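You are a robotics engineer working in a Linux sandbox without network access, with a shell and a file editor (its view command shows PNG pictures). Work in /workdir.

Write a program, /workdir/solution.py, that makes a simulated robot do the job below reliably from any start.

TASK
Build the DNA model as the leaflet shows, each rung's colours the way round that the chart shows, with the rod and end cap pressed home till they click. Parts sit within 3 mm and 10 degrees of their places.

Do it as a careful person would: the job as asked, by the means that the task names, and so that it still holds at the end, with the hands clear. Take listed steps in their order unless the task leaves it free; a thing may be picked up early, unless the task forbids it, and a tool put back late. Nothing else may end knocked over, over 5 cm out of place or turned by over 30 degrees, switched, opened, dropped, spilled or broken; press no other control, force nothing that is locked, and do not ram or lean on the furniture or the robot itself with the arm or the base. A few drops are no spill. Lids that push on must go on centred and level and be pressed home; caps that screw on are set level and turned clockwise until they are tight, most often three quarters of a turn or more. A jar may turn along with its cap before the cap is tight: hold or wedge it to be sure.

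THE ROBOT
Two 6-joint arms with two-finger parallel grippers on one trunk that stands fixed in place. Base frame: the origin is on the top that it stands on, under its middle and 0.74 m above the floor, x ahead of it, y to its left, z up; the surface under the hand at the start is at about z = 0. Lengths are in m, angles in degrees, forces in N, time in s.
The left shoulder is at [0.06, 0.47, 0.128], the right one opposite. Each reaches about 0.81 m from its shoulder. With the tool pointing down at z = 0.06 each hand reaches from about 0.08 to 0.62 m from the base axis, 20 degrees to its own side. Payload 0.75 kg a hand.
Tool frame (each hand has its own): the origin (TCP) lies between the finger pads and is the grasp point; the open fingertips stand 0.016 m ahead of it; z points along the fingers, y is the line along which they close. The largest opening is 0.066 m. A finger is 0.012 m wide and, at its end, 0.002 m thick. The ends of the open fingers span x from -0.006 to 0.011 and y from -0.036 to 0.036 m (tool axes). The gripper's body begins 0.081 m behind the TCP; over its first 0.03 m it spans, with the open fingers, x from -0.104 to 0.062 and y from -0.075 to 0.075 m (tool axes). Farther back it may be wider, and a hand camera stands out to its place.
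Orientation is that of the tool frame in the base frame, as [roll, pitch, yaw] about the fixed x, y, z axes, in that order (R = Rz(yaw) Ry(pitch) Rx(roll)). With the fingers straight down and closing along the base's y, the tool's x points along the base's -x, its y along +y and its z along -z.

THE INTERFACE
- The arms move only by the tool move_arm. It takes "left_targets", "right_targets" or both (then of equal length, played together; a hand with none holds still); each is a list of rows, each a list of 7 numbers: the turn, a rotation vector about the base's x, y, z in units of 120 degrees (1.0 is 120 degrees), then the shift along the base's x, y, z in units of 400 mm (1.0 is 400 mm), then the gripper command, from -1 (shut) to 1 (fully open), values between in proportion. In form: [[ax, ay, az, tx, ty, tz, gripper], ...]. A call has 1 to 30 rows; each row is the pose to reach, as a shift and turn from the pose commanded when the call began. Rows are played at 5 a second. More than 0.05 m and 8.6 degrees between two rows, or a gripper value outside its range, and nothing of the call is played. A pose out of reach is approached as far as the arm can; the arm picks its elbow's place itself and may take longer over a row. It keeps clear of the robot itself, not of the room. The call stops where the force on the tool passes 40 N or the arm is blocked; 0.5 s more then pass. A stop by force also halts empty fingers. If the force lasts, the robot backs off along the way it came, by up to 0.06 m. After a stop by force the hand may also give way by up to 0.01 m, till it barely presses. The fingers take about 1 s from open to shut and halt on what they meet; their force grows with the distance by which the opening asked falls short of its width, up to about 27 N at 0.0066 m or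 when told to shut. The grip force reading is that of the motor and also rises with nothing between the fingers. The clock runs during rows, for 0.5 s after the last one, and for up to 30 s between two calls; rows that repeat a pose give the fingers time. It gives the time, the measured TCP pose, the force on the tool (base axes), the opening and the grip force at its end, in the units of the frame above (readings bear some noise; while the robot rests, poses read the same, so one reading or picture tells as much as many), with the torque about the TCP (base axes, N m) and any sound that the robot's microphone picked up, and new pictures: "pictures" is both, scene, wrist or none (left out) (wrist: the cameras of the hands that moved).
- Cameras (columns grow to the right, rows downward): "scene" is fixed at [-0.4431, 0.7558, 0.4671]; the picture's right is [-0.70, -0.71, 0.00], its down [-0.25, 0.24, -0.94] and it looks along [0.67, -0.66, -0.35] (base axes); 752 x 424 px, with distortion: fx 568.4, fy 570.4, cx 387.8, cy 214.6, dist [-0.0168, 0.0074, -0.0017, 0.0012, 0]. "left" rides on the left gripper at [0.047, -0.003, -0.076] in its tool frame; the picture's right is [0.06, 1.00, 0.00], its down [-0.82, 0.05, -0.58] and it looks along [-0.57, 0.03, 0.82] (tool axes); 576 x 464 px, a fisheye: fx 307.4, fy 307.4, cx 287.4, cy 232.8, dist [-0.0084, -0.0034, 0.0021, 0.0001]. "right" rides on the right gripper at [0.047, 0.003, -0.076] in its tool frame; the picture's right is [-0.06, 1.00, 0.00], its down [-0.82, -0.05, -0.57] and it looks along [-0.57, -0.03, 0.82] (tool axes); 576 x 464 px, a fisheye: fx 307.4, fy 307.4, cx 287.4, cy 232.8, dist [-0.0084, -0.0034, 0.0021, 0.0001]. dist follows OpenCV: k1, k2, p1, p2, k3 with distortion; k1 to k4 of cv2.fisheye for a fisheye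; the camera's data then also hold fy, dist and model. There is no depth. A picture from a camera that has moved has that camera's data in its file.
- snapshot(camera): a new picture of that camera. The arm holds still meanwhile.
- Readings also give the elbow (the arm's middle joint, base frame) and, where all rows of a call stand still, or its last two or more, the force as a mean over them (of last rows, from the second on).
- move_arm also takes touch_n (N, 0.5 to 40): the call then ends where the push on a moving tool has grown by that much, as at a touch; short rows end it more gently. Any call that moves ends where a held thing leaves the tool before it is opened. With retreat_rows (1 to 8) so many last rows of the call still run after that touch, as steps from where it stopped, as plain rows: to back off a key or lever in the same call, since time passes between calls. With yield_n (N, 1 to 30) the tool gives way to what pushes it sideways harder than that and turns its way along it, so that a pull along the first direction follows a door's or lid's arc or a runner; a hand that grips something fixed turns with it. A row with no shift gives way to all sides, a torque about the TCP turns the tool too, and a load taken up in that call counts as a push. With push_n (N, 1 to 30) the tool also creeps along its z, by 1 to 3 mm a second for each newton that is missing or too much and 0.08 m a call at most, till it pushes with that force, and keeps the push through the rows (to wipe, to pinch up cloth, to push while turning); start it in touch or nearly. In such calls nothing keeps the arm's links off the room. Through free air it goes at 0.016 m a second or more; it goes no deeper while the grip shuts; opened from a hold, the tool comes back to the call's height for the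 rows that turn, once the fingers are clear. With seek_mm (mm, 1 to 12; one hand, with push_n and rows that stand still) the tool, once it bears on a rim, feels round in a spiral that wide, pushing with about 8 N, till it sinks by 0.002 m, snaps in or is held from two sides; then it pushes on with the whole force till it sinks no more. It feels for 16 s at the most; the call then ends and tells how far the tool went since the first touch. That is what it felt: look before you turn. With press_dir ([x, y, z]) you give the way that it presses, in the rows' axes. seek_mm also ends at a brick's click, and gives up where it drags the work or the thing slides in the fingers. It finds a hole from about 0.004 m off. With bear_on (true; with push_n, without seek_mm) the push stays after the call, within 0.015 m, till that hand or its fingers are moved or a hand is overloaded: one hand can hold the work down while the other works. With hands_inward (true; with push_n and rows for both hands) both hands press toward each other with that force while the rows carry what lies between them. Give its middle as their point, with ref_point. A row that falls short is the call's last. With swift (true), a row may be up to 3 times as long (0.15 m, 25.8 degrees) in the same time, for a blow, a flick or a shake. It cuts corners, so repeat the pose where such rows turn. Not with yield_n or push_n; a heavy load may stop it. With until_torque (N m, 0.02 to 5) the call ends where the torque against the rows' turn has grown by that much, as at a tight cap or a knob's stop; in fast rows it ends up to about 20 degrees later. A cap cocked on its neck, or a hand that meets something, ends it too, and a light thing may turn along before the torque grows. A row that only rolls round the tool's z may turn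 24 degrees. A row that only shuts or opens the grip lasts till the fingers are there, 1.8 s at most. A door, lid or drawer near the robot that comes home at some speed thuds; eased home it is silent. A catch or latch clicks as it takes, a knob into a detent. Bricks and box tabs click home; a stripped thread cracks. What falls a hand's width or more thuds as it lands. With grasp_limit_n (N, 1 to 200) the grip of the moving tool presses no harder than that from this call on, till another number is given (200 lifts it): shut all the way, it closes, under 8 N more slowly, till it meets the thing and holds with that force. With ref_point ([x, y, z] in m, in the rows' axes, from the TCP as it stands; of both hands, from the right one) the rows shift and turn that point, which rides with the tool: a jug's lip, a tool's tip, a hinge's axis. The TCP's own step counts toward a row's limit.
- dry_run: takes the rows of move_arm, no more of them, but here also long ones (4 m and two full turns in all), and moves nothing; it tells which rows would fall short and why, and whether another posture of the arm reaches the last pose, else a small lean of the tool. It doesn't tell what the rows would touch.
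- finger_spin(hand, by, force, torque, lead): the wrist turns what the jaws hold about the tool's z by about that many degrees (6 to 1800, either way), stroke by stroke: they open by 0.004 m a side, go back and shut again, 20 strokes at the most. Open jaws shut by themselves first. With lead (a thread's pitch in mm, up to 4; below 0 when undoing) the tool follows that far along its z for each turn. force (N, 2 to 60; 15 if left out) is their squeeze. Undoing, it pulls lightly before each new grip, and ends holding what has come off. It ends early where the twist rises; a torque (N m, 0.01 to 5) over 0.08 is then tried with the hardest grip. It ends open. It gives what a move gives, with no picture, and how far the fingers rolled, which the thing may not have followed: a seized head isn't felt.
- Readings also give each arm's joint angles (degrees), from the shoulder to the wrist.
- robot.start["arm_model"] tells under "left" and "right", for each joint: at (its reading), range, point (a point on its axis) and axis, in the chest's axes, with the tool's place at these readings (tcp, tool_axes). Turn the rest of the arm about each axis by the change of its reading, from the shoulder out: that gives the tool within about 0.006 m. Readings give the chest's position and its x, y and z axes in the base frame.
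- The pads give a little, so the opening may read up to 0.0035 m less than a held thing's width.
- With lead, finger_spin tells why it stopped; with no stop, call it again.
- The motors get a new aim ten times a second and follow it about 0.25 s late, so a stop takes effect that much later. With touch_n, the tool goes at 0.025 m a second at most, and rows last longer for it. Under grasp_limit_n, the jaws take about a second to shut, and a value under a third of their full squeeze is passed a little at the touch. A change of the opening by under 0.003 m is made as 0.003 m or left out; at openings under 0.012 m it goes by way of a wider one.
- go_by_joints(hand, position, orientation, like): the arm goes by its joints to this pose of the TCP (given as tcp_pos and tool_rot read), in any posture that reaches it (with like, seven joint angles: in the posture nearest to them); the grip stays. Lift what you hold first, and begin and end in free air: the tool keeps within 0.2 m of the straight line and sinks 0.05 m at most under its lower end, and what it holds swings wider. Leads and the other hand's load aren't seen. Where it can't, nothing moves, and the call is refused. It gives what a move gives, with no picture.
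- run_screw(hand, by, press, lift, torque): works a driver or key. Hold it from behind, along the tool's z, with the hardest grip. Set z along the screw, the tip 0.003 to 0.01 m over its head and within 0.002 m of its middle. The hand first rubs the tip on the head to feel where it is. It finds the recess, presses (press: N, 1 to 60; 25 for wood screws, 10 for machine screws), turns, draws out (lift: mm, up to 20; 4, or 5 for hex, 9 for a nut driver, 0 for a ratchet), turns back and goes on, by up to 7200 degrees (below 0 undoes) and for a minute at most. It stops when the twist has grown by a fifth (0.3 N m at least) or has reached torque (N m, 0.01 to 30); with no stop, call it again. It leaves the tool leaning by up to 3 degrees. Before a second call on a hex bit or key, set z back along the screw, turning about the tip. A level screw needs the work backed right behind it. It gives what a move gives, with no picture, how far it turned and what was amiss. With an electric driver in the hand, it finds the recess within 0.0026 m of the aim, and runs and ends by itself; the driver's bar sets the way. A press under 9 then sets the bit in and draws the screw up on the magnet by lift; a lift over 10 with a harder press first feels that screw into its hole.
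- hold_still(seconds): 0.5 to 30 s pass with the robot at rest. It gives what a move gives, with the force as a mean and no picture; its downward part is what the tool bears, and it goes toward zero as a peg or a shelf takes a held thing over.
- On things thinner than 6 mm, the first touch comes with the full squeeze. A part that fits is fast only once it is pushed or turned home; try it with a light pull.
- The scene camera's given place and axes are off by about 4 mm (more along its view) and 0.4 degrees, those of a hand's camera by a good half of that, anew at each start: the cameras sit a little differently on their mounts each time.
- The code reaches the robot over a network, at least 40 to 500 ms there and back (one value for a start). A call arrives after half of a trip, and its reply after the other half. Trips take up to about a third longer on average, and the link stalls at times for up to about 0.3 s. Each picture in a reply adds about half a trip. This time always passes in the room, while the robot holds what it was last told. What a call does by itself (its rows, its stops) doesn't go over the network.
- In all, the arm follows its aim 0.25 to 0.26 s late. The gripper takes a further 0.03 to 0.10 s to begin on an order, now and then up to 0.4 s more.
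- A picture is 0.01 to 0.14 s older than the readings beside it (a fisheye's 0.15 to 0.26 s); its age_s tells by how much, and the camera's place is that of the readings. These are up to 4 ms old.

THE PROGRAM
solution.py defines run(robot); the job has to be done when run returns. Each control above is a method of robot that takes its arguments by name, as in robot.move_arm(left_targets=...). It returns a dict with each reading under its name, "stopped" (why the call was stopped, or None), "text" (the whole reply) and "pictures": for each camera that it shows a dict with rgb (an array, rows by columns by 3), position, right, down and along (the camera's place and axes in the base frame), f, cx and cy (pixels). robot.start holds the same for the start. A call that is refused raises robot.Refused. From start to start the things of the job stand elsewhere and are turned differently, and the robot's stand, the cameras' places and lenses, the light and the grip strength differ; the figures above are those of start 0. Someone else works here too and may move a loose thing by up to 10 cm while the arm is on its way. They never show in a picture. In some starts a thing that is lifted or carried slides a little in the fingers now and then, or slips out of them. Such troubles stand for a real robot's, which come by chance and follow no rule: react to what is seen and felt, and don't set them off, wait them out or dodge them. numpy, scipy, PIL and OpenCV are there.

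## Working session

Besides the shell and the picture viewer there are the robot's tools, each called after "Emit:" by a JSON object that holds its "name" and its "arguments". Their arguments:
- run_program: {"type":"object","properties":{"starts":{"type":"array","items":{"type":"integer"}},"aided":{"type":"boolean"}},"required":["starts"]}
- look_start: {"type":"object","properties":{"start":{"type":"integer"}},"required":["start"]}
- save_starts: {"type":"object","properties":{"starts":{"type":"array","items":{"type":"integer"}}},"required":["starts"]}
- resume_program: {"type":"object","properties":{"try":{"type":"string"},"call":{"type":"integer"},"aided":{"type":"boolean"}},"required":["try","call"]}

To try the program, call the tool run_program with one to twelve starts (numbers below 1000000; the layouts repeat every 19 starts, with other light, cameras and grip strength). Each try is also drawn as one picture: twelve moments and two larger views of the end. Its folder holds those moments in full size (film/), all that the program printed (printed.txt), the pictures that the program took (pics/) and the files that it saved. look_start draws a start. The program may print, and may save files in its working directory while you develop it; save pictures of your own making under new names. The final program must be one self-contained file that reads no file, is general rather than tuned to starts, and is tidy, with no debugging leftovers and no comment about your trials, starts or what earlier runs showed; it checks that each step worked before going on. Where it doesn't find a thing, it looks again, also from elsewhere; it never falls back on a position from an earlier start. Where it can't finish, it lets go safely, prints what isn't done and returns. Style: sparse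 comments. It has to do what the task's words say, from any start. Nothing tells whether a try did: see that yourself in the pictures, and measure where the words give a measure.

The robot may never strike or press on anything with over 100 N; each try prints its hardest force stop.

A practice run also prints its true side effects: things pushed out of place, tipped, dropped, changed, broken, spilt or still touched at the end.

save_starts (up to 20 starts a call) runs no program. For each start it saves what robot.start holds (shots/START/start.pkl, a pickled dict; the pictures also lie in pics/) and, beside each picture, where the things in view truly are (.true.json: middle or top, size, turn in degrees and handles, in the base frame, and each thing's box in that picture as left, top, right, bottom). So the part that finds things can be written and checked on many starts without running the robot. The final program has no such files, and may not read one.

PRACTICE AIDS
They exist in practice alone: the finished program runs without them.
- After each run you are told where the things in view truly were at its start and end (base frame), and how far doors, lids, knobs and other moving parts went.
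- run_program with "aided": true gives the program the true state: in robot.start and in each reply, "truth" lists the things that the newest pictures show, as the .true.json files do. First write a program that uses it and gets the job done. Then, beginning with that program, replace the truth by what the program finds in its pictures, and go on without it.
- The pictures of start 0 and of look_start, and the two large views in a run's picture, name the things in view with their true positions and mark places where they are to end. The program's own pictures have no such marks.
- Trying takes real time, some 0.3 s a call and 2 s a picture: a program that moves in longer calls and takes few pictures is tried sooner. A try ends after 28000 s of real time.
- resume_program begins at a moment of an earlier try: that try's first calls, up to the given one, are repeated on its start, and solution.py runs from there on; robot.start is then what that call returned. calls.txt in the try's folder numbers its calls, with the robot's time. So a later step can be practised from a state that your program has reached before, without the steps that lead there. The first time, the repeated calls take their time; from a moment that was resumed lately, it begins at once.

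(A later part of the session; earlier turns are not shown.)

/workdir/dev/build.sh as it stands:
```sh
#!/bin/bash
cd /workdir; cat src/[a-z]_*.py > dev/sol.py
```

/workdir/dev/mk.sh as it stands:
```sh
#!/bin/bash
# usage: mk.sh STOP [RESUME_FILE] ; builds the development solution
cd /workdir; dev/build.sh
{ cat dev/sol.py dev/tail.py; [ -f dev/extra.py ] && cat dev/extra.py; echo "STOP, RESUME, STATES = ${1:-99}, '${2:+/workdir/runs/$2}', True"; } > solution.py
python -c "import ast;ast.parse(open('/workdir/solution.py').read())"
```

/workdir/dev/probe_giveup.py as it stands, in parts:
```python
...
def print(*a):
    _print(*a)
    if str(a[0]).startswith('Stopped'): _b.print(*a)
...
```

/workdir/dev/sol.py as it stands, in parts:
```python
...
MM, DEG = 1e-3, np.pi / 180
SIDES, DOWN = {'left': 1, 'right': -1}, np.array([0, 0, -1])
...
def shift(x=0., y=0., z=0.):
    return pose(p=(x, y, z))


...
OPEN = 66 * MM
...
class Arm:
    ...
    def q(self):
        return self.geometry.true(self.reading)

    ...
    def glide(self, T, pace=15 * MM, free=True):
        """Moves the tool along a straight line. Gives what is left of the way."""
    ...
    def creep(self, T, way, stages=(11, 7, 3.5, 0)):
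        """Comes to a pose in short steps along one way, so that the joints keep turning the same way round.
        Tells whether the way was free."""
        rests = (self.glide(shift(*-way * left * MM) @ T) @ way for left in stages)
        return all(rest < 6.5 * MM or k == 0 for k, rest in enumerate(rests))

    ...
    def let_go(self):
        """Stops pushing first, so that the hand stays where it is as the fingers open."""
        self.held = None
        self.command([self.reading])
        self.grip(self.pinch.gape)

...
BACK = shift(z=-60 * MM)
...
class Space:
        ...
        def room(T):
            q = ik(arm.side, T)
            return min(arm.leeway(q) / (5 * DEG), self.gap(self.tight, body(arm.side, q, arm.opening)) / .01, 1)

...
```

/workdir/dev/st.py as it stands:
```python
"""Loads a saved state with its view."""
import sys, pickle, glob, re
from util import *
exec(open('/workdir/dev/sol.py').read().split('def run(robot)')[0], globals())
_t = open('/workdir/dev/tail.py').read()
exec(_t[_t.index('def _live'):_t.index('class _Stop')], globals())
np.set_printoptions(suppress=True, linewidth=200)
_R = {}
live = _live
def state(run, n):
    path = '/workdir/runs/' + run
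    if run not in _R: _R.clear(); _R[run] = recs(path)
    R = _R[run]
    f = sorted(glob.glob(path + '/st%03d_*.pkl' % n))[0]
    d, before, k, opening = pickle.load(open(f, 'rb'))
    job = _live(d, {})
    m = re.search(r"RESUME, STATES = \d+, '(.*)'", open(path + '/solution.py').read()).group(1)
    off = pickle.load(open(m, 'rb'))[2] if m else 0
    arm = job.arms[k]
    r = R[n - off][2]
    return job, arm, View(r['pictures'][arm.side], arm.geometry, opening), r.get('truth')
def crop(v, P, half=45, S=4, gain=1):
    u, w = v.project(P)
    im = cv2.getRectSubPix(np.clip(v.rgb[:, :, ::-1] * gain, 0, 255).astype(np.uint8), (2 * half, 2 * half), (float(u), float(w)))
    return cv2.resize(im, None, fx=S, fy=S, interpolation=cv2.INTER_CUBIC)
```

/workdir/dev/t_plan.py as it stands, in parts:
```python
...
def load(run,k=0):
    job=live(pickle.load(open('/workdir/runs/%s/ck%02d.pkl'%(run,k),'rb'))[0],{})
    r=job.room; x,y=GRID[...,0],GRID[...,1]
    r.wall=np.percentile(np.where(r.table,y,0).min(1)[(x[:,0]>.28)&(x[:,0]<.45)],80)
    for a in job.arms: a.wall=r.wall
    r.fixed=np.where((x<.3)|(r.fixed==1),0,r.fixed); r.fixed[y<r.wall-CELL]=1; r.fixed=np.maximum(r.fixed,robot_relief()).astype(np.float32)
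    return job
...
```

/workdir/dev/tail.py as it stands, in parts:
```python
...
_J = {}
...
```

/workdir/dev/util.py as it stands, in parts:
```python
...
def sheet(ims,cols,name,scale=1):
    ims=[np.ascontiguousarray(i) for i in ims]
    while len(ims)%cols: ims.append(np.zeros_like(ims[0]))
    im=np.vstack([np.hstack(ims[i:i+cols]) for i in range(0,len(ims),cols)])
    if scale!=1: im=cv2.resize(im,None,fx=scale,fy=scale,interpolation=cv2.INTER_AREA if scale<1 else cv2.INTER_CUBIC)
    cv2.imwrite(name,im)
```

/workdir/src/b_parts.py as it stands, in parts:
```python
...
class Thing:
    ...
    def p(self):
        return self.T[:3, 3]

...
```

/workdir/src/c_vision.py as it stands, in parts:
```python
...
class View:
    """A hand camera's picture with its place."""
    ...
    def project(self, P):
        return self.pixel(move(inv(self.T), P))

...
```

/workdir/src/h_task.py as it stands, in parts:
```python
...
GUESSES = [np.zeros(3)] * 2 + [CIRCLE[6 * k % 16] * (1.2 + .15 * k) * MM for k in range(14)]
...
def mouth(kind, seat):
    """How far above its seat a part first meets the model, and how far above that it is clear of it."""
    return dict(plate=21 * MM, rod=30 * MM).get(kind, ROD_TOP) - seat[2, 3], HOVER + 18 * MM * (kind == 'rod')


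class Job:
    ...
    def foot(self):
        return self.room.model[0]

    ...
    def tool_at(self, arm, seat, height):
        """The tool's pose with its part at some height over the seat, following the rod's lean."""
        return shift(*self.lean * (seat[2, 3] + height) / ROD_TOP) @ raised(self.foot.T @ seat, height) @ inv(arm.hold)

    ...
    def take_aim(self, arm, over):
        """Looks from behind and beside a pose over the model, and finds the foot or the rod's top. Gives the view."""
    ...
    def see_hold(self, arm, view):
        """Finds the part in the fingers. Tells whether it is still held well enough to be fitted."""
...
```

```bash
cd /workdir/dev && cat > probe_plate.py <<'E'
_enter, _release = Job.enter, Job.release
_D = dict(dice=None, done=[])
def _enter2(self, arm, seat):
    if _D['dice'] is None: _D['dice'] = np.random.default_rng(int(abs(self.foot.p[0]) * 1e7))
    kind, dice = arm.held.kind, _D['dice']
    if kind in _D['done']: return _enter(self, arm, seat)
    _D['done'].append(kind)
    if kind == 'plate':
        top, hover = mouth(kind, seat)
        self.see_hold(arm, self.take_aim(arm, self.tool_at(arm, seat, top + hover)))
        dx = dice.choice((1, -1)) * dice.uniform(2.5, 4.5)
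        print('FORCED plate', dx)
        off = seat @ shift(dx * MM)
        arm.creep(self.tool_at(arm, off, top), DOWN, (23, 12, 7, 3.5))
        arm.glide(self.tool_at(arm, off, 2 * MM), 2.5 * MM, free=False)
        self.placed = arm, arm.held, seat
        arm.let_go(); arm.glide(arm.T @ BACK)
        return False
    a = dice.uniform(0, 6.28); r = dice.uniform(2, 4)
    GUESSES[0] = np.array([r * np.cos(a), r * np.sin(a), dice.uniform(2.5, 4.5)]) * MM
    print('FORCED rod', GUESSES[0] / MM)
    return _enter(self, arm, seat)
Job.enter = _enter2
_verify = Job.verify
def _verify2(self, arm, part, seat):
    try: return _verify(self, arm, part, seat)
    finally: print('TRUTH', [(t['centre'], t['tilt']) for t in _J['robot'].truth if t['name'].startswith('nam')])
Job.verify = _verify2
E
cp probe_plate.py extra.py; cd ..; dev/mk.sh 2
```

```text
(no output)
```

Emit:
{"name": "run_program", "arguments": {"starts": [80,85,90,91,92,93], "aided": true}}

```text
start 80: the program ran to its end; ended at 202 s after 102 calls; force stops 0; side effects: none; picture: runs/051_start80/film.png
truly, at the start (base frame, m): model foot middle [0.421, 0.037, 0.017], turned -100.0 degrees; black spacer middle [0.203, 0.395, 0.01], turned -20.0 degrees; red and green rung middle [0.288, -0.196, 0.012], turned -85.0 degrees; red and green rung middle [0.388, 0.305, 0.012], turned -4.0 degrees; yellow and blue rung middle [0.421, 0.495, 0.012], turned -170.0 degrees; yellow and blue rung middle [0.432, 0.169, 0.012], turned -173.0 degrees; yellow and blue rung middle [0.323, -0.468, 0.012], turned 38.0 degrees; red and green rung middle [0.395, 0.39, 0.012], turned -159.0 degrees; yellow and blue rung middle [0.436, -0.116, 0.012], turned 179.0 degrees; red and green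 rung middle [0.147, 0.286, 0.012], turned 111.0 degrees; red and green rung middle [0.424, 0.24, 0.012], turned 0.0 degrees; yellow and blue rung middle [0.221, 0.016, 0.012], turned -118.0 degrees; yellow and blue rung middle [0.464, -0.206, 0.012], turned -4.0 degrees; red and green rung middle [0.2, -0.327, 0.012], turned -77.0 degrees; name plate middle [0.387, -0.342, 0.043], turned 34.0 degrees; centre rod middle [0.447, -0.301, 0.13], turned -56.0 degrees
truly, at the end (base frame, m): model foot middle [0.421, 0.037, 0.017], turned -100.0 degrees; black spacer middle [0.203, 0.395, 0.01], turned -20.0 degrees; red and green rung middle [0.288, -0.196, 0.012], turned -85.0 degrees; red and green rung middle [0.388, 0.305, 0.012], turned -4.0 degrees; yellow and blue rung middle [0.421, 0.495, 0.012], turned -170.0 degrees; yellow and blue rung middle [0.432, 0.169, 0.012], turned -173.0 degrees; yellow and blue rung middle [0.323, -0.468, 0.012], turned 38.0 degrees; red and green rung middle [0.395, 0.39, 0.012], turned -159.0 degrees; yellow and blue rung middle [0.436, -0.116, 0.012], turned 179.0 degrees; red and green rung middle [0.147, 0.286, 0.012], turned 111.0 degrees; red and green rung middle [0.424, 0.24, 0.012], turned 0.0 degrees; yellow and blue rung middle [0.221, 0.016, 0.012], turned -118.0 degrees; yellow and blue rung middle [0.464, -0.206, 0.012], turned -4.0 degrees; red and green rung middle [0.2, -0.327, 0.012], turned -77.0 degrees; name plate middle [0.376, 0.046, 0.028], turned 80.0 degrees; centre rod middle [0.421, 0.037, 0.134], turned 6.0 degrees
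2 steps;

start 85: the program ran to its end; ended at 217 s after 125 calls; force stops 0; side effects: none; picture: runs/051_start85/film.png
truly, at the start (base frame, m): model foot middle [0.281, -0.059, 0.017], turned -178.0 degrees; black spacer middle [0.13, 0.304, 0.01], turned 64.0 degrees; red and green rung middle [0.313, -0.246, 0.012], turned 0.0 degrees; red and green rung middle [0.349, 0.297, 0.012], turned 72.0 degrees; yellow and blue rung middle [0.195, 0.19, 0.012], turned 6.0 degrees; yellow and blue rung middle [0.426, 0.106, 0.012], turned 20.0 degrees; yellow and blue rung middle [0.452, -0.423, 0.012], turned -13.0 degrees; red and green rung middle [0.198, 0.09, 0.012], turned 17.0 degrees; yellow and blue rung middle [0.447, -0.204, 0.012], turned -180.0 degrees; red and green rung middle [0.32, 0.436, 0.012], turned -148.0 degrees; red and green rung middle [0.393, 0.191, 0.012], turned 0.0 degrees; yellow and blue rung middle [0.274, -0.177, 0.012], turned 177.0 degrees; yellow and blue rung middle [0.446, -0.126, 0.012], turned 7.0 degrees; red and green rung middle [0.169, -0.29, 0.012], turned -22.0 degrees; name plate middle [0.258, -0.413, 0.043], turned 2.0 degrees; centre rod middle [0.331, -0.411, 0.13], turned -88.0 degrees
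truly, at the end (base frame, m): model foot middle [0.281, -0.059, 0.017], turned -178.0 degrees; black spacer middle [0.13, 0.304, 0.01], turned 64.0 degrees; red and green rung middle [0.313, -0.246, 0.012], turned 0.0 degrees; red and green rung middle [0.349, 0.297, 0.012], turned 72.0 degrees; yellow and blue rung middle [0.195, 0.19, 0.012], turned 6.0 degrees; yellow and blue rung middle [0.426, 0.106, 0.012], turned 20.0 degrees; yellow and blue rung middle [0.452, -0.423, 0.012], turned -13.0 degrees; red and green rung middle [0.198, 0.09, 0.012], turned 17.0 degrees; yellow and blue rung middle [0.447, -0.204, 0.012], turned -180.0 degrees; red and green rung middle [0.32, 0.436, 0.012], turned -148.0 degrees; red and green rung middle [0.393, 0.191, 0.012], turned 0.0 degrees; yellow and blue rung middle [0.274, -0.177, 0.012], turned 177.0 degrees; yellow and blue rung middle [0.446, -0.126, 0.012], turned 7.0 degrees; red and green rung middle [0.169, -0.29, 0.012], turned -22.0 degrees; name plate middle [0.28, -0.014, 0.028], turned 2.0 degrees; centre rod middle [0.281, -0.059, 0.134], turned -25.0 degrees
2 steps;

start 90: the program ran to its end; ended at 255 s after 154 calls; force stops 0; side effects: none; picture: runs/051_start90/film.png
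truly, at the start (base frame, m): model foot middle [0.234, 0.02, 0.017], turned -90.0 degrees; black spacer middle [0.259, 0.504, 0.01], turned -61.0 degrees; red and green rung middle [0.244, -0.258, 0.012], turned 106.0 degrees; red and green rung middle [0.374, 0.315, 0.012], turned 1.0 degrees; yellow and blue rung middle [0.142, 0.249, 0.012], turned -23.0 degrees; yellow and blue rung middle [0.366, 0.168, 0.012], turned -174.0 degrees; yellow and blue rung middle [0.363, -0.295, 0.012], turned 1.0 degrees; red and green rung middle [0.199, 0.154, 0.012], turned -171.0 degrees; yellow and blue rung middle [0.366, -0.069, 0.012], turned -65.0 degrees; red and green rung middle [0.224, 0.374, 0.012], turned 85.0 degrees; red and green rung middle [0.3, 0.244, 0.012], turned 6.0 degrees; yellow and blue rung middle [0.199, -0.119, 0.012], turned -22.0 degrees; yellow and blue rung middle [0.382, -0.193, 0.012], turned -19.0 degrees; red and green rung middle [0.098, -0.307, 0.012], turned -70.0 degrees; name plate middle [0.304, -0.395, 0.043], turned 1.0 degrees; centre rod middle [0.377, -0.393, 0.13], turned -89.0 degrees
truly, at the end (base frame, m): model foot middle [0.234, 0.02, 0.017], turned -90.0 degrees; black spacer middle [0.259, 0.504, 0.01], turned -61.0 degrees; red and green rung middle [0.244, -0.258, 0.012], turned 106.0 degrees; red and green rung middle [0.374, 0.315, 0.012], turned 1.0 degrees; yellow and blue rung middle [0.142, 0.249, 0.012], turned -23.0 degrees; yellow and blue rung middle [0.366, 0.168, 0.012], turned -174.0 degrees; yellow and blue rung middle [0.363, -0.295, 0.012], turned 1.0 degrees; red and green rung middle [0.199, 0.154, 0.012], turned -171.0 degrees; yellow and blue rung middle [0.366, -0.069, 0.012], turned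 -65.0 degrees; red and green rung middle [0.224, 0.374, 0.012], turned 85.0 degrees; red and green rung middle [0.3, 0.244, 0.012], turned 6.0 degrees; yellow and blue rung middle [0.199, -0.119, 0.012], turned -22.0 degrees; yellow and blue rung middle [0.382, -0.193, 0.012], turned -19.0 degrees; red and green rung middle [0.098, -0.307, 0.012], turned -70.0 degrees; name plate middle [0.188, 0.02, 0.028], turned -90.0 degrees; centre rod middle [0.234, 0.02, 0.134], turned -17.0 degrees
2 steps; ['51:plate:stopped in row 6 (right hand): the arm was blocked (upper arm on somet']

start 91: the program ran to its end; ended at 217 s after 126 calls; force stops 0; side effects: none; picture: runs/051_start91/film.png
truly, at the start (base frame, m): model foot middle [0.173, 0.015, 0.017], turned -111.0 degrees; black spacer middle [0.131, 0.354, 0.01], turned 152.0 degrees; red and green rung middle [0.04, -0.18, 0.012], turned 160.0 degrees; red and green rung middle [0.426, 0.403, 0.012], turned -74.0 degrees; yellow and blue rung middle [0.347, 0.019, 0.012], turned -162.0 degrees; yellow and blue rung middle [0.274, 0.198, 0.012], turned -67.0 degrees; yellow and blue rung middle [0.399, -0.293, 0.012], turned -7.0 degrees; red and green rung middle [0.394, 0.265, 0.012], turned 157.0 degrees; yellow and blue rung middle [0.382, -0.107, 0.012], turned 17.0 degrees; red and green rung middle [0.04, 0.234, 0.012], turned -142.0 degrees; red and green rung middle [0.251, 0.495, 0.012], turned 1.0 degrees; yellow and blue rung middle [0.242, -0.161, 0.012], turned -162.0 degrees; yellow and blue rung middle [0.392, -0.215, 0.012], turned -2.0 degrees; red and green rung middle [0.175, -0.344, 0.012], turned -92.0 degrees; name plate middle [0.322, -0.385, 0.043],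 turned -7.0 degrees; centre rod middle [0.394, -0.394, 0.13], turned -97.0 degrees
truly, at the end (base frame, m): model foot middle [0.173, 0.014, 0.017], turned -111.0 degrees; black spacer middle [0.131, 0.354, 0.01], turned 152.0 degrees; red and green rung middle [0.04, -0.18, 0.012], turned 160.0 degrees; red and green rung middle [0.426, 0.403, 0.012], turned -74.0 degrees; yellow and blue rung middle [0.347, 0.019, 0.012], turned -162.0 degrees; yellow and blue rung middle [0.274, 0.198, 0.012], turned -67.0 degrees; yellow and blue rung middle [0.399, -0.293, 0.012], turned -7.0 degrees; red and green rung middle [0.394, 0.265, 0.012], turned 157.0 degrees; yellow and blue rung middle [0.382, -0.107, 0.012], turned 17.0 degrees; red and green rung middle [0.04, 0.234, 0.012], turned -142.0 degrees; red and green rung middle [0.251, 0.495, 0.012], turned 1.0 degrees; yellow and blue rung middle [0.242, -0.161, 0.012], turned -162.0 degrees; yellow and blue rung middle [0.392, -0.215, 0.012], turned -2.0 degrees; red and green rung middle [0.175, -0.344, 0.012], turned -92.0 degrees; name plate middle [0.13, 0.031, 0.028], turned -111.0 degrees; centre rod middle [0.173, 0.014, 0.134], turned -82.0 degrees
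2 steps;

start 92: the program ran to its end; ended at 338 s after 162 calls; force stops 1, the hardest at 57 N; side effects: none; picture: runs/051_start92/film.png
truly, at the start (base frame, m): model foot middle [0.195, 0.036, 0.017], turned -88.0 degrees; black spacer middle [0.167, 0.207, 0.01], turned -168.0 degrees; red and green rung middle [0.257, -0.496, 0.012], turned 149.0 degrees; red and green rung middle [0.398, 0.356, 0.012], turned 29.0 degrees; yellow and blue rung middle [0.265, 0.494, 0.012], turned -180.0 degrees; yellow and blue rung middle [0.374, 0.154, 0.012], turned 152.0 degrees; yellow and blue rung middle [0.392, -0.253, 0.012], turned 26.0 degrees; red and green rung middle [0.045, 0.262, 0.012], turned 0.0 degrees; yellow and blue rung middle [0.41, 0.016, 0.012], turned -73.0 degrees; red and green rung middle [0.407, 0.461, 0.012], turned -20.0 degrees; red and green rung middle [0.404, 0.248, 0.012], turned 0.0 degrees; yellow and blue rung middle [0.221, -0.114, 0.012], turned -158.0 degrees; yellow and blue rung middle [0.359, -0.121, 0.012], turned -46.0 degrees; red and green rung middle [0.245, -0.258, 0.012], turned -145.0 degrees; name plate middle [0.301, -0.358, 0.043], turned 0.0 degrees; centre rod middle [0.374, -0.358, 0.13], turned -90.0 degrees
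truly, at the end (base frame, m): model foot middle [0.195, 0.036, 0.017], turned -88.0 degrees; black spacer middle [0.167, 0.207, 0.01], turned -168.0 degrees; red and green rung middle [0.257, -0.496, 0.012], turned 149.0 degrees; red and green rung middle [0.398, 0.356, 0.012], turned 29.0 degrees; yellow and blue rung middle [0.265, 0.494, 0.012], turned -180.0 degrees; yellow and blue rung middle [0.374, 0.154, 0.012], turned 152.0 degrees; yellow and blue rung middle [0.392, -0.253, 0.012], turned 26.0 degrees; red and green rung middle [0.045, 0.262, 0.012], turned 0.0 degrees; yellow and blue rung middle [0.41, 0.016, 0.012], turned -73.0 degrees; red and green rung middle [0.407, 0.461, 0.012], turned -20.0 degrees; red and green rung middle [0.404, 0.248, 0.012], turned 0.0 degrees; yellow and blue rung middle [0.221, -0.114, 0.012], turned -158.0 degrees; yellow and blue rung middle [0.359, -0.121, 0.012], turned -46.0 degrees; red and green rung middle [0.245, -0.258, 0.012], turned -145.0 degrees; name plate middle [0.148, 0.035, 0.028], turned -88.0 degrees; centre rod middle [0.195, 0.036, 0.134], turned -11.0 degrees
2 steps; ['52:plate:stopped in row 4 (right hand): the force on the tool passed its limit ']

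start 93: the program ran to its end; ended at 226 s after 128 calls; force stops 0; side effects: none; picture: runs/051_start93/film.png
truly, at the start (base frame, m): model foot middle [0.192, -0.039, 0.017], turned 72.0 degrees; black spacer middle [0.242, 0.221, 0.01], turned -119.0 degrees; red and green rung middle [0.277, -0.244, 0.012], turned 167.0 degrees; red and green rung middle [0.419, 0.299, 0.012], turned 67.0 degrees; yellow and blue rung middle [0.325, -0.017, 0.012], turned -85.0 degrees; yellow and blue rung middle [0.371, 0.433, 0.012], turned 147.0 degrees; yellow and blue rung middle [0.426, -0.376, 0.012], turned -5.0 degrees; red and green rung middle [0.294, 0.109, 0.012], turned 172.0 degrees; yellow and blue rung middle [0.421, -0.139, 0.012], turned -180.0 degrees; red and green rung middle [0.153, 0.127, 0.012], turned 144.0 degrees; red and green rung middle [0.438, 0.17, 0.012], turned 24.0 degrees; yellow and blue rung middle [0.441, -0.026, 0.012], turned -112.0 degrees; yellow and blue rung middle [0.428, -0.28, 0.012], turned -2.0 degrees; red and green rung middle [0.287, -0.357, 0.012], turned -26.0 degrees; name plate middle [0.258, -0.467, 0.043], turned 5.0 degrees; centre rod middle [0.33, -0.461, 0.13], turned -85.0 degrees
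truly, at the end (base frame, m): model foot middle [0.192, -0.039, 0.017], turned 72.0 degrees; black spacer middle [0.242, 0.221, 0.01], turned -119.0 degrees; red and green rung middle [0.277, -0.244, 0.012], turned 167.0 degrees; red and green rung middle [0.419, 0.299, 0.012], turned 67.0 degrees; yellow and blue rung middle [0.325, -0.017, 0.012], turned -85.0 degrees; yellow and blue rung middle [0.371, 0.433, 0.012], turned 147.0 degrees; yellow and blue rung middle [0.426, -0.376, 0.012], turned -5.0 degrees; red and green rung middle [0.294, 0.109, 0.012], turned 172.0 degrees; yellow and blue rung middle [0.421, -0.139, 0.012], turned -180.0 degrees; red and green rung middle [0.153, 0.127, 0.012], turned 144.0 degrees; red and green rung middle [0.438, 0.17, 0.012], turned 24.0 degrees; yellow and blue rung middle [0.441, -0.026, 0.012], turned -112.0 degrees; yellow and blue rung middle [0.428, -0.28, 0.012], turned -2.0 degrees; red and green rung middle [0.287, -0.357, 0.012], turned -26.0 degrees; name plate middle [0.237, -0.053, 0.028], turned 72.0 degrees; centre rod middle [0.192, -0.039, 0.134], turned -1.0 degrees
2 steps;
```

```bash
cd /workdir && for s in 90 92; do echo == $s; head -60 runs/051_start$s/log.txt | grep -v "^   new\|^   moved" | cut -c1-260 | head -48; sed -n 50,54p runs/051_start$s/calls.txt | cut -c1-200; done; grep -h "^wall" runs/0[45]*/log.txt | awk '{printf "%.3f ", $2}'
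```

```text
== 90
   glide left 101 [-0.4  0.6  0.2] 0.17 [ 2.8 -3.2  1.8] [ 0.01 -0.57  0.33  0.01  0.05 -0.09]
   glide right 79 [-0.  -0.7  3.1] 0.1 [2.7 3.5 3.4] [-0.02 -0.49  0.07 -0.08  0.1  -0.04]
wall -0.6200000000000001
locate foot 1.07
  ways [0.4, 0.7293447293447294, 0.9584527220630372]
locate holder 0.84
  ways [0.4, 0.7244318181818182, 0.6789772727272727]
calibration 108 0.23887341663749895
TRUE foot [0.234, 0.02] -90 | 
STEP 0 plate after call 50 t 90
  plan plate ends 15 merit 3
  move plate right (0, 107, (22, 0, 24)) [ 0.301 -0.396  0.026] [0.189 0.019 0.011] True
   REPLY 51 {'the right upper arm leant on something, up to 35 N': '', 'stopped in row 6 (right hand)': 'the arm was blocked (upper arm on something outside); the commanded pose is now the measured one'}
time: 100.0
left_tcp_pos: [0.2981, 0.4194, 0.3228]
left_tool_rot: [-180.0, 0.5, -179.8]
left_wrist_force: [0.2, -0.3, 0.9]
left_moment: [-0.03, 0.02, 0.01]
left_grip_width: 0.066
left_gripper_force: 0.0
left_joint angles: [12.1, -19.5, 0.0, 91.6, -0.1, 107.4, 12.2]
left_elbow: [0.0172, 0.4791, 0.431]
right_tcp_pos: [0.2685, -0.3964, 0.1712]
right_tool_rot: [179.6, 14.4, -179.0]
right_wrist_force: [-2.1, 0.0, -2.8]
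right_moment: [0.0, -0.05, -0.05]
right_grip_width: 0.066
right_gripper_force: 0.1
right_joint angles: [24.2, -34.8, 0.0, 133.2, -5.6, 68.4, 24.5]
right_elbow: [-0.052, -0.5202, 0.4079]
right joints allow a turn about the tool's z of: [150.0, -200.0]
the right upper arm leant on something, up to 35 N
chest position: [-0.0, 0.0, 0.128]
chest axes: [[1.0, -0.0001, 0.0], [0.0001, 1.0, -0.0001], [0.0, 0.0001, 1.0]]
hardest press of base, trunk or arm so far: 34 N
stops so far: 1
stopped in row 6 (right hand): the arm was blocked (upper arm on something outside); the commanded pose is now the measured one
  TROUBLE plate stopped in row 6 (right hand): the arm was blocked (upper arm on something outside); the commanded pose is now the measured one
TRUE foot [0.234, 0.02] -90 | 
locate foot 1.08
  ways [0.4, 0.7843137254901961, 0.9662162162162162]
locate holder 0.86
  ways [0.4, 0.8044871794871795, 0.736231884057971]
  SEARCH [('cap', 0.33, 0.04), ('red', 0.1, -0.31), ('red', 0.2, 0.15), ('red', 0.23, 0.37), ('red', 0.24, -0.26), ('red', 0.3, 0.24), ('red', 0.38, 0.31), ('spacer', 0.26, 0.5), ('yellow', 0.14, 0.25), ('yellow', 0.2, -0.12), ('yellow', 0.36, -0.3), ('yellow'
  plan plate ends 15 merit 3
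  move plate right (0, 75, (12, 0, 24)) [ 0.3   -0.396  0.026] [0.189 0.019 0.011] True
   glide right 63 [ 2.1  0.5 -0.2] 0.04 [ 0.9 -0.8  3. ] [-0.27  0.34  0.21 -0.11 -0.1   0.14]
   81 fit holder share 0.99 87 [ 1.2  0.4  0.  -0.1  0.   0.1]
50 90.2 s move_arm
51 100.0 s move_arm
52 101.7 s hold_still
53 103.6 s move_arm
54 105.1 s move_arm
== 92
   glide left 93 [-0.5 -0.7  0.9] 0.01 [ 4.6 -2.9  1.9] [-0.16 -0.46  0.21 -0.    0.1  -0.16]
   glide right 107 [-0.7  0.3  0.6] 0.14 [3.3 4.3 1.8] [ 0.13 -0.61  0.33 -0.02  0.08  0.12]
wall -0.5960000000000001
locate foot 1.07
  ways [0.4, 0.715076071922545, 0.9941348973607038]
locate holder 0.82
  ways [0.4, 0.7806603773584906, 0.7788235294117647]
calibration 93 0.23408831221061546
TRUE foot [0.195, 0.036] -88 | 
STEP 0 plate after call 50 t 112
  plan plate ends 15 merit 17
  move plate right (0, 90, (-12, 0, 24)) [ 0.366 -0.355  0.026] [0.154 0.036 0.011] True
   REPLY 52 {'stopped in row 4 (right hand)': 'the force on the tool passed its limit at 57 N (the readings are from after the stop); the commanded pose is now the measured one'}
time: 124.2
left_tcp_pos: [0.2989, 0.422, 0.3225]
left_tool_rot: [-179.6, 0.4, -179.3]
left_wrist_force: [1.1, -0.2, 0.4]
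left_moment: [0.04, 0.04, 0.0]
left_grip_width: 0.066
left_gripper_force: 0.1
left_joint angles: [11.1, -19.5, 0.0, 91.7, 0.4, 107.3, 11.8]
left_elbow: [0.0171, 0.478, 0.431]
right_tcp_pos: [0.3829, -0.3546, 0.1704]
right_tool_rot: [177.5, 3.1, -179.5]
right_wrist_force: [-1.4, -1.5, 3.6]
right_moment: [0.09, -0.02, 0.07]
right_grip_width: 0.066
right_gripper_force: 0.1
right_joint angles: [18.8, -4.4, 0.0, 106.3, 1.5, 74.4, 17.8]
right_elbow: [0.0952, -0.4581, 0.432]
right joints allow a turn about the tool's z of: [150.0, -190.0]
chest position: [0.0, -0.0, 0.128]
chest axes: [[1.0, 0.0, 0.0001], [0.0, 1.0, -0.0001], [-0.0001, 0.0001, 1.0]]
stops so far: 1, the hardest at 57 N
stopped in row 4 (right hand): the force on the tool passed its limit at 57 N (the readings are from after the stop); the commanded pose is now the measured one
  TROUBLE plate stopped in row 4 (right hand): the force on the tool passed its limit at 57 N (the readings are from after the stop); the commanded pose is now the measured one
TRUE foot [0.195, 0.036] -88 | 
locate foot 1.05
  ways [0.4, 0.7447833065810594, 0.9484536082474226]
locate holder 0.93
  ways [0.4, 0.9101497504159733, 0.8101472995090017]
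  SEARCH [('cap', 0.27, 0.26), ('red', 0.05, 0.26), ('red', 0.25, -0.26), ('red', 0.27, -0.49), ('red', 0.4, 0.36), ('red', 0.41, 0.25), ('red', 0.41, 0.46), ('spacer', 0.17, 0.21), ('yellow', 0.23, -0.11), ('yellow', 0.27, 0.5), ('yellow', 0.37, -0.12), ('yel
  plan plate ends 15 merit 12
  move plate right (0, 90, (-12, 0, 24)) [ 0.309 -0.356  0.026] [0.154 0.036 0.011] True
   glide right 20 [-0.1 -0.8 -0.1] 0.29 [0.5 0.5 1.3] [-0.27  0.36  0.33  0.12 -0.1  -0.15]
   80 fit holder share 0.90 60 [ 1.1 -0.2  0.  -0.   0.  -0.2]
   glide right 44 [0.2 0.4 0.3] 0.22 [0.8 0.  2.3] [-0.22  0.41  0.33  0.03 -0.1   0.2 ]
   glide right 7 [ 0.2  0.6 -0.1] 0.33 [0.5 0.8 1. ] [ 0.27  0.45  0.23 -0.03  0.01  0.13]
50 112.2 s move_arm
51 122.5 s move_arm
52 124.2 s move_arm
53 126.2 s hold_still
54 128.4 s move_arm
-0.648 -0.648 -0.648 -0.648 -0.600 -0.596 -0.600 -0.648 -0.648 -0.633 -0.644 -0.648 -0.592 -0.596 -0.648 -0.648 -0.592 -0.644 -0.648 -0.660 -0.648 -0.656 -0.652 -0.656 -0.652 -0.644 -0.596 -0.620 -0.592 -0.644 -0.681 -0.648 -0.725 -0.644 -0.592 -0.644 -0.652 -0.652 -0.592 -0.660 -0.596 -0.652 -0.652 -0.625 -0.644 -0.648 -0.592 -0.648 -0.644 -0.648 -0.648 -0.652 -0.648 -0.600 -0.644 -0.620 -0.596 -0.596 -0.649 
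```

View /workdir/runs/051_start92/film.png

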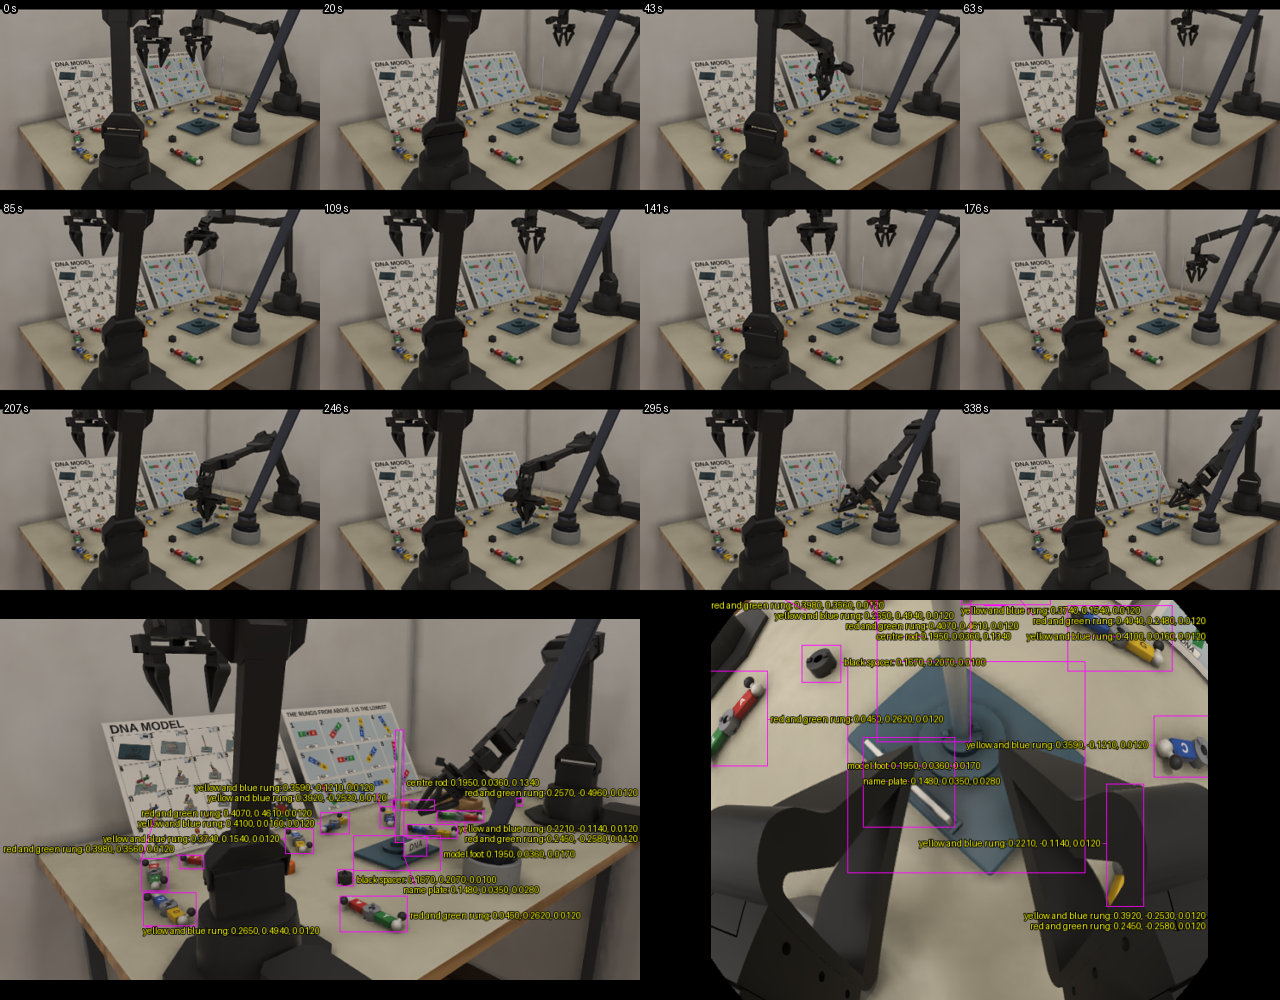

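```bash
cd /workdir && for f in runs/0[3-5]*_start*/log.txt; do s=${f#*start}; s=${s%/*}; w=$(grep -m1 "^wall" $f | awk '{printf "%.3f",$2}'); h=$(grep -m1 -A1 "locate holder" $f | tail -1 | tr -d '[],' | awk '{printf "%.2f/%.2f",$3,$4}'); [ -n "$w" ] && echo $((s%19)) $s $w $h; done | sort -n | awk '{if($1!=p)printf "\n%s: ",$1; p=$1; printf "(%s %s %s) ",$2,$3,$4}'; echo; grep -l "leant on" runs/*/log.txt
```

```text
(38 -0.652 0.69/0.74) (57 -0.648 0.68/0.76) (57 -0.648 0.71/0.79) (57 -0.648 0.72/0.78) (76 -0.660 0.69/0.74) 
1: (1 -0.600 358.00/0.00) (39 -0.600 0.61/0.72) (58 -0.633 0.71/0.87) (58 -0.725 0.69/0.88) (77 -0.625 0.66/0.82) 
2: (40 -0.644 0.74/0.84) (59 -0.644 0.73/0.83) (59 -0.644 0.74/0.84) (59 -0.648 0.72/0.83) (78 -0.644 0.77/0.83) 
3: (41 -0.648 0.81/0.64) (60 -0.648 0.81/0.66) (79 -0.648 0.84/0.70) 
4: (23 -0.596 0.76/0.71) (4 -0.596 0.76/0.73) (42 -0.600 0.77/0.74) (61 -0.592 0.74/0.71) (61 -0.592 0.75/0.72) (61 -0.592 0.76/0.72) (80 -0.592 0.78/0.74) (80 -0.600 0.82/0.79) 
5: (43 -0.589 0.73/0.84) (62 -0.596 0.68/0.83) (81 -0.596 0.67/0.78) 
6: (44 -0.644 0.84/0.77) (6 -0.644 576.00/0.00) (63 -0.644 0.80/0.75) (82 -0.648 0.81/0.74) 
7: (102 -0.644 0.80/0.69) (45 -0.648 0.79/0.69) (64 -0.648 0.79/0.65) (83 -0.644 0.82/0.71) 
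8: (103 -0.652 0.79/0.65) (46 -0.652 0.86/0.75) (65 -0.656 0.71/0.66) (65 -0.660 0.71/0.66) (8 -0.652 372.00/0.00) (84 -0.652 0.81/0.71) 
9: (47 -0.648 0.80/0.64) (66 -0.648 0.77/0.63) (85 -0.644 0.80/0.70) (85 -0.648 0.72/0.61) 
10: (48 -0.648 0.70/0.81) (67 -0.656 0.75/0.83) (86 -0.648 0.78/0.89) 
11: (106 -0.652 0.80/0.66) (49 -0.648 0.76/0.65) (68 -0.652 0.69/0.63) (87 -0.652 0.76/0.63) 
12: (50 -0.648 0.77/0.59) (69 -0.652 0.82/0.72) (88 -0.652 0.79/0.71) 
13: (51 -0.648 0.72/0.83) (70 -0.644 0.73/0.85) (89 -0.648 0.66/0.79) 
14: (109 -0.592 0.71/0.63) (52 -0.600 0.77/0.70) (71 -0.596 0.69/0.63) (90 -0.620 0.72/0.68) 
15: (53 -0.596 0.74/0.87) (72 -0.620 0.73/0.85) (91 -0.596 0.79/0.81) 
16: (54 -0.600 0.72/0.75) (73 -0.592 0.73/0.77) (92 -0.596 0.78/0.78) 
17: (17 -0.645 0.73/0.65) (36 -0.685 0.75/0.66) (74 -0.644 0.81/0.68) (93 -0.649 0.70/0.67) 
18: (56 -0.648 0.70/0.76) (75 -0.681 0.65/0.71) 
runs/022_start0/log.txt
runs/025_start14/log.txt
runs/025_start16/log.txt
runs/044_start72/log.txt
runs/051_start90/log.txt
```

```bash
cd /workdir/dev && ./build.sh && sed -n 1,143p ../src/d_calib.py | grep -n "^def " ; cat util.py | head -40; cat t_plan.py | head -40
```

```text
9:def adjust(links, softness, steps=3):
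43:def alike(a, b, distance, angle=15 * DEG):
49:def pair_up(new, known, motions, distance):
65:def chart_one_side(views):
85:def find_mount(views):
107:def calibrate_roughly(views):
131:def calibrate_finely(views, things):
import pickle, numpy as np, cv2
def recs(path):
    out=[]
    with open(path+'/rec.pkl','rb') as f:
        while True:
            try: out.append(pickle.load(f))
            except EOFError: return out
def shots(path):
    last=None; out=[]
    for name,kw,r in recs(path):
        if name=='snapshot':
            d=dict(last); d.update(r); out.append(d)
        else: last=r
    return out
def sheet(ims,cols,name,scale=1):
    ims=[np.ascontiguousarray(i) for i in ims]
    while len(ims)%cols: ims.append(np.zeros_like(ims[0]))
    im=np.vstack([np.hstack(ims[i:i+cols]) for i in range(0,len(ims),cols)])
    if scale!=1: im=cv2.resize(im,None,fx=scale,fy=scale,interpolation=cv2.INTER_AREA if scale<1 else cv2.INTER_CUBIC)
    cv2.imwrite(name,im)
from st import *
import time,copy,builtins
def load(run,k=0):
    job=live(pickle.load(open('/workdir/runs/%s/ck%02d.pkl'%(run,k),'rb'))[0],{})
    r=job.room; x,y=GRID[...,0],GRID[...,1]
    r.wall=np.percentile(np.where(r.table,y,0).min(1)[(x[:,0]>.28)&(x[:,0]<.45)],80)
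    for a in job.arms: a.wall=r.wall
    r.fixed=np.where((x<.3)|(r.fixed==1),0,r.fixed); r.fixed[y<r.wall-CELL]=1; r.fixed=np.maximum(r.fixed,robot_relief()).astype(np.float32)
    return job
def setT(arm,T): arm.reading=arm.geometry.read(ik(arm.side,T))
def go(R,a,T):
    t=time.time(); w=Space(R,[a.held]).route(a,T); setT(a,T)
    return '%d/%.1fs'%(len(w),time.time()-t)
def sim(job,verb=False,routes=True):
    R,arms=job.room,job.arms; foot=R.model[0]; n=0; worst=0; fails=[]
    for kind,seat in STEPS[len(R.model)-1:]:
        for k in range(4):
            t=time.time(); rise=sum(mouth(kind,seat))
            try: part,arm,grip,A,B,last=plan(R,arms,kind,foot.T@seat,rise)
            except Trouble as e:
                fails.append((len(R.model)-1,kind,str(e))); part=R.of(kind)[0]; part.T=foot.T@seat; R.model.append(part); break
            t=time.time()-t; worst=max(worst,t)
            part.T=A; r1=r2=''
            try:
                if routes:
                    arm.opening=OPEN; r1=go(R,arm,A@grip.T@BACK); setT(arm,A@grip.T); arm.pinch=grip; arm.take(part); arm.opening=grip.width; arm.width=0
                    if kind not in LOOSE: setT(arm,raised(arm.T,.035))
                    r2=go(R,arm,raised(B@grip.T,rise if last else .025))
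            except Trouble as e: fails.append((len(R.model)-1,kind,str(e)))
            arm.held=None; setT(arm,B@grip.T@BACK); part.T=B; arm.opening=arm.width=grip.gape
            if verb: builtins.print('    ',kind,arm.side,grip.name,A[:2,3].round(3),'->',B[:2,3].round(3),last,'%.1fs'%t,r1,r2)
            if last: R.model.append(part); break
            n+=1
        else: fails.append((len(R.model)-1,kind,'loop')); part.T=foot.T@seat; R.model.append(part)
    return 'foot %s %d relays %d worst %.1fs %s'%(foot.p[:2].round(3),yaw(foot.T)/DEG,n,worst,fails)
import st; st.print=lambda *a:None
RUNS=['008_start2']+['013_start%d'%k for k in (1,5,13)]+['016_start%d'%k for k in (6,7,8,10,11,12)]
if __name__=='__main__':
    for run in sys.argv[1:] or RUNS:
        job=load(run)
```

```bash
cd /workdir/dev && cat > sv.py <<'E'
from st import *
import st, builtins, os
def survey(run):
    job=live(pickle.load(open('/workdir/runs/%s/ck00.pkl'%run,'rb'))[0],{})
    views=[]
    with open('/workdir/runs/%s/rec.pkl'%run,'rb') as f:
        while len(views)<20:
            name,kw,r=pickle.load(f)
            if name=='snapshot':
                arm=job.arms[kw['camera']=='right']; views.append(View(r['pictures'][arm.side],arm.geometry,OPEN))
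    return job,views
E
cat > q.py <<'E'
from sv import *
ims=[]
for run in ('051_start90','045_start58','050_start77','050_start78'):
    job,views=survey(run)
    for k in (10,13):
        v=views[k]; im=np.ascontiguousarray(v.rgb[:,:,::-1]).astype(np.uint8)
        for y,c in ((-.596,(0,0,255)),(-.648,(255,0,0))):
            for u in v.project(np.array([(x,y,0) for x in np.arange(0,.6,.02)])): cv2.circle(im,tuple(np.clip(u,-9,999).astype(int).tolist()),2,c,-1)
        cv2.putText(im,'%s %.3f'%(run,job.room.wall),(10,20),0,.7,(0,0,0),2)
        ims.append(im)
sheet(ims,4,'/workdir/pics/q.png',.7)
E
python3 q.py
```

```text
(no output)
```

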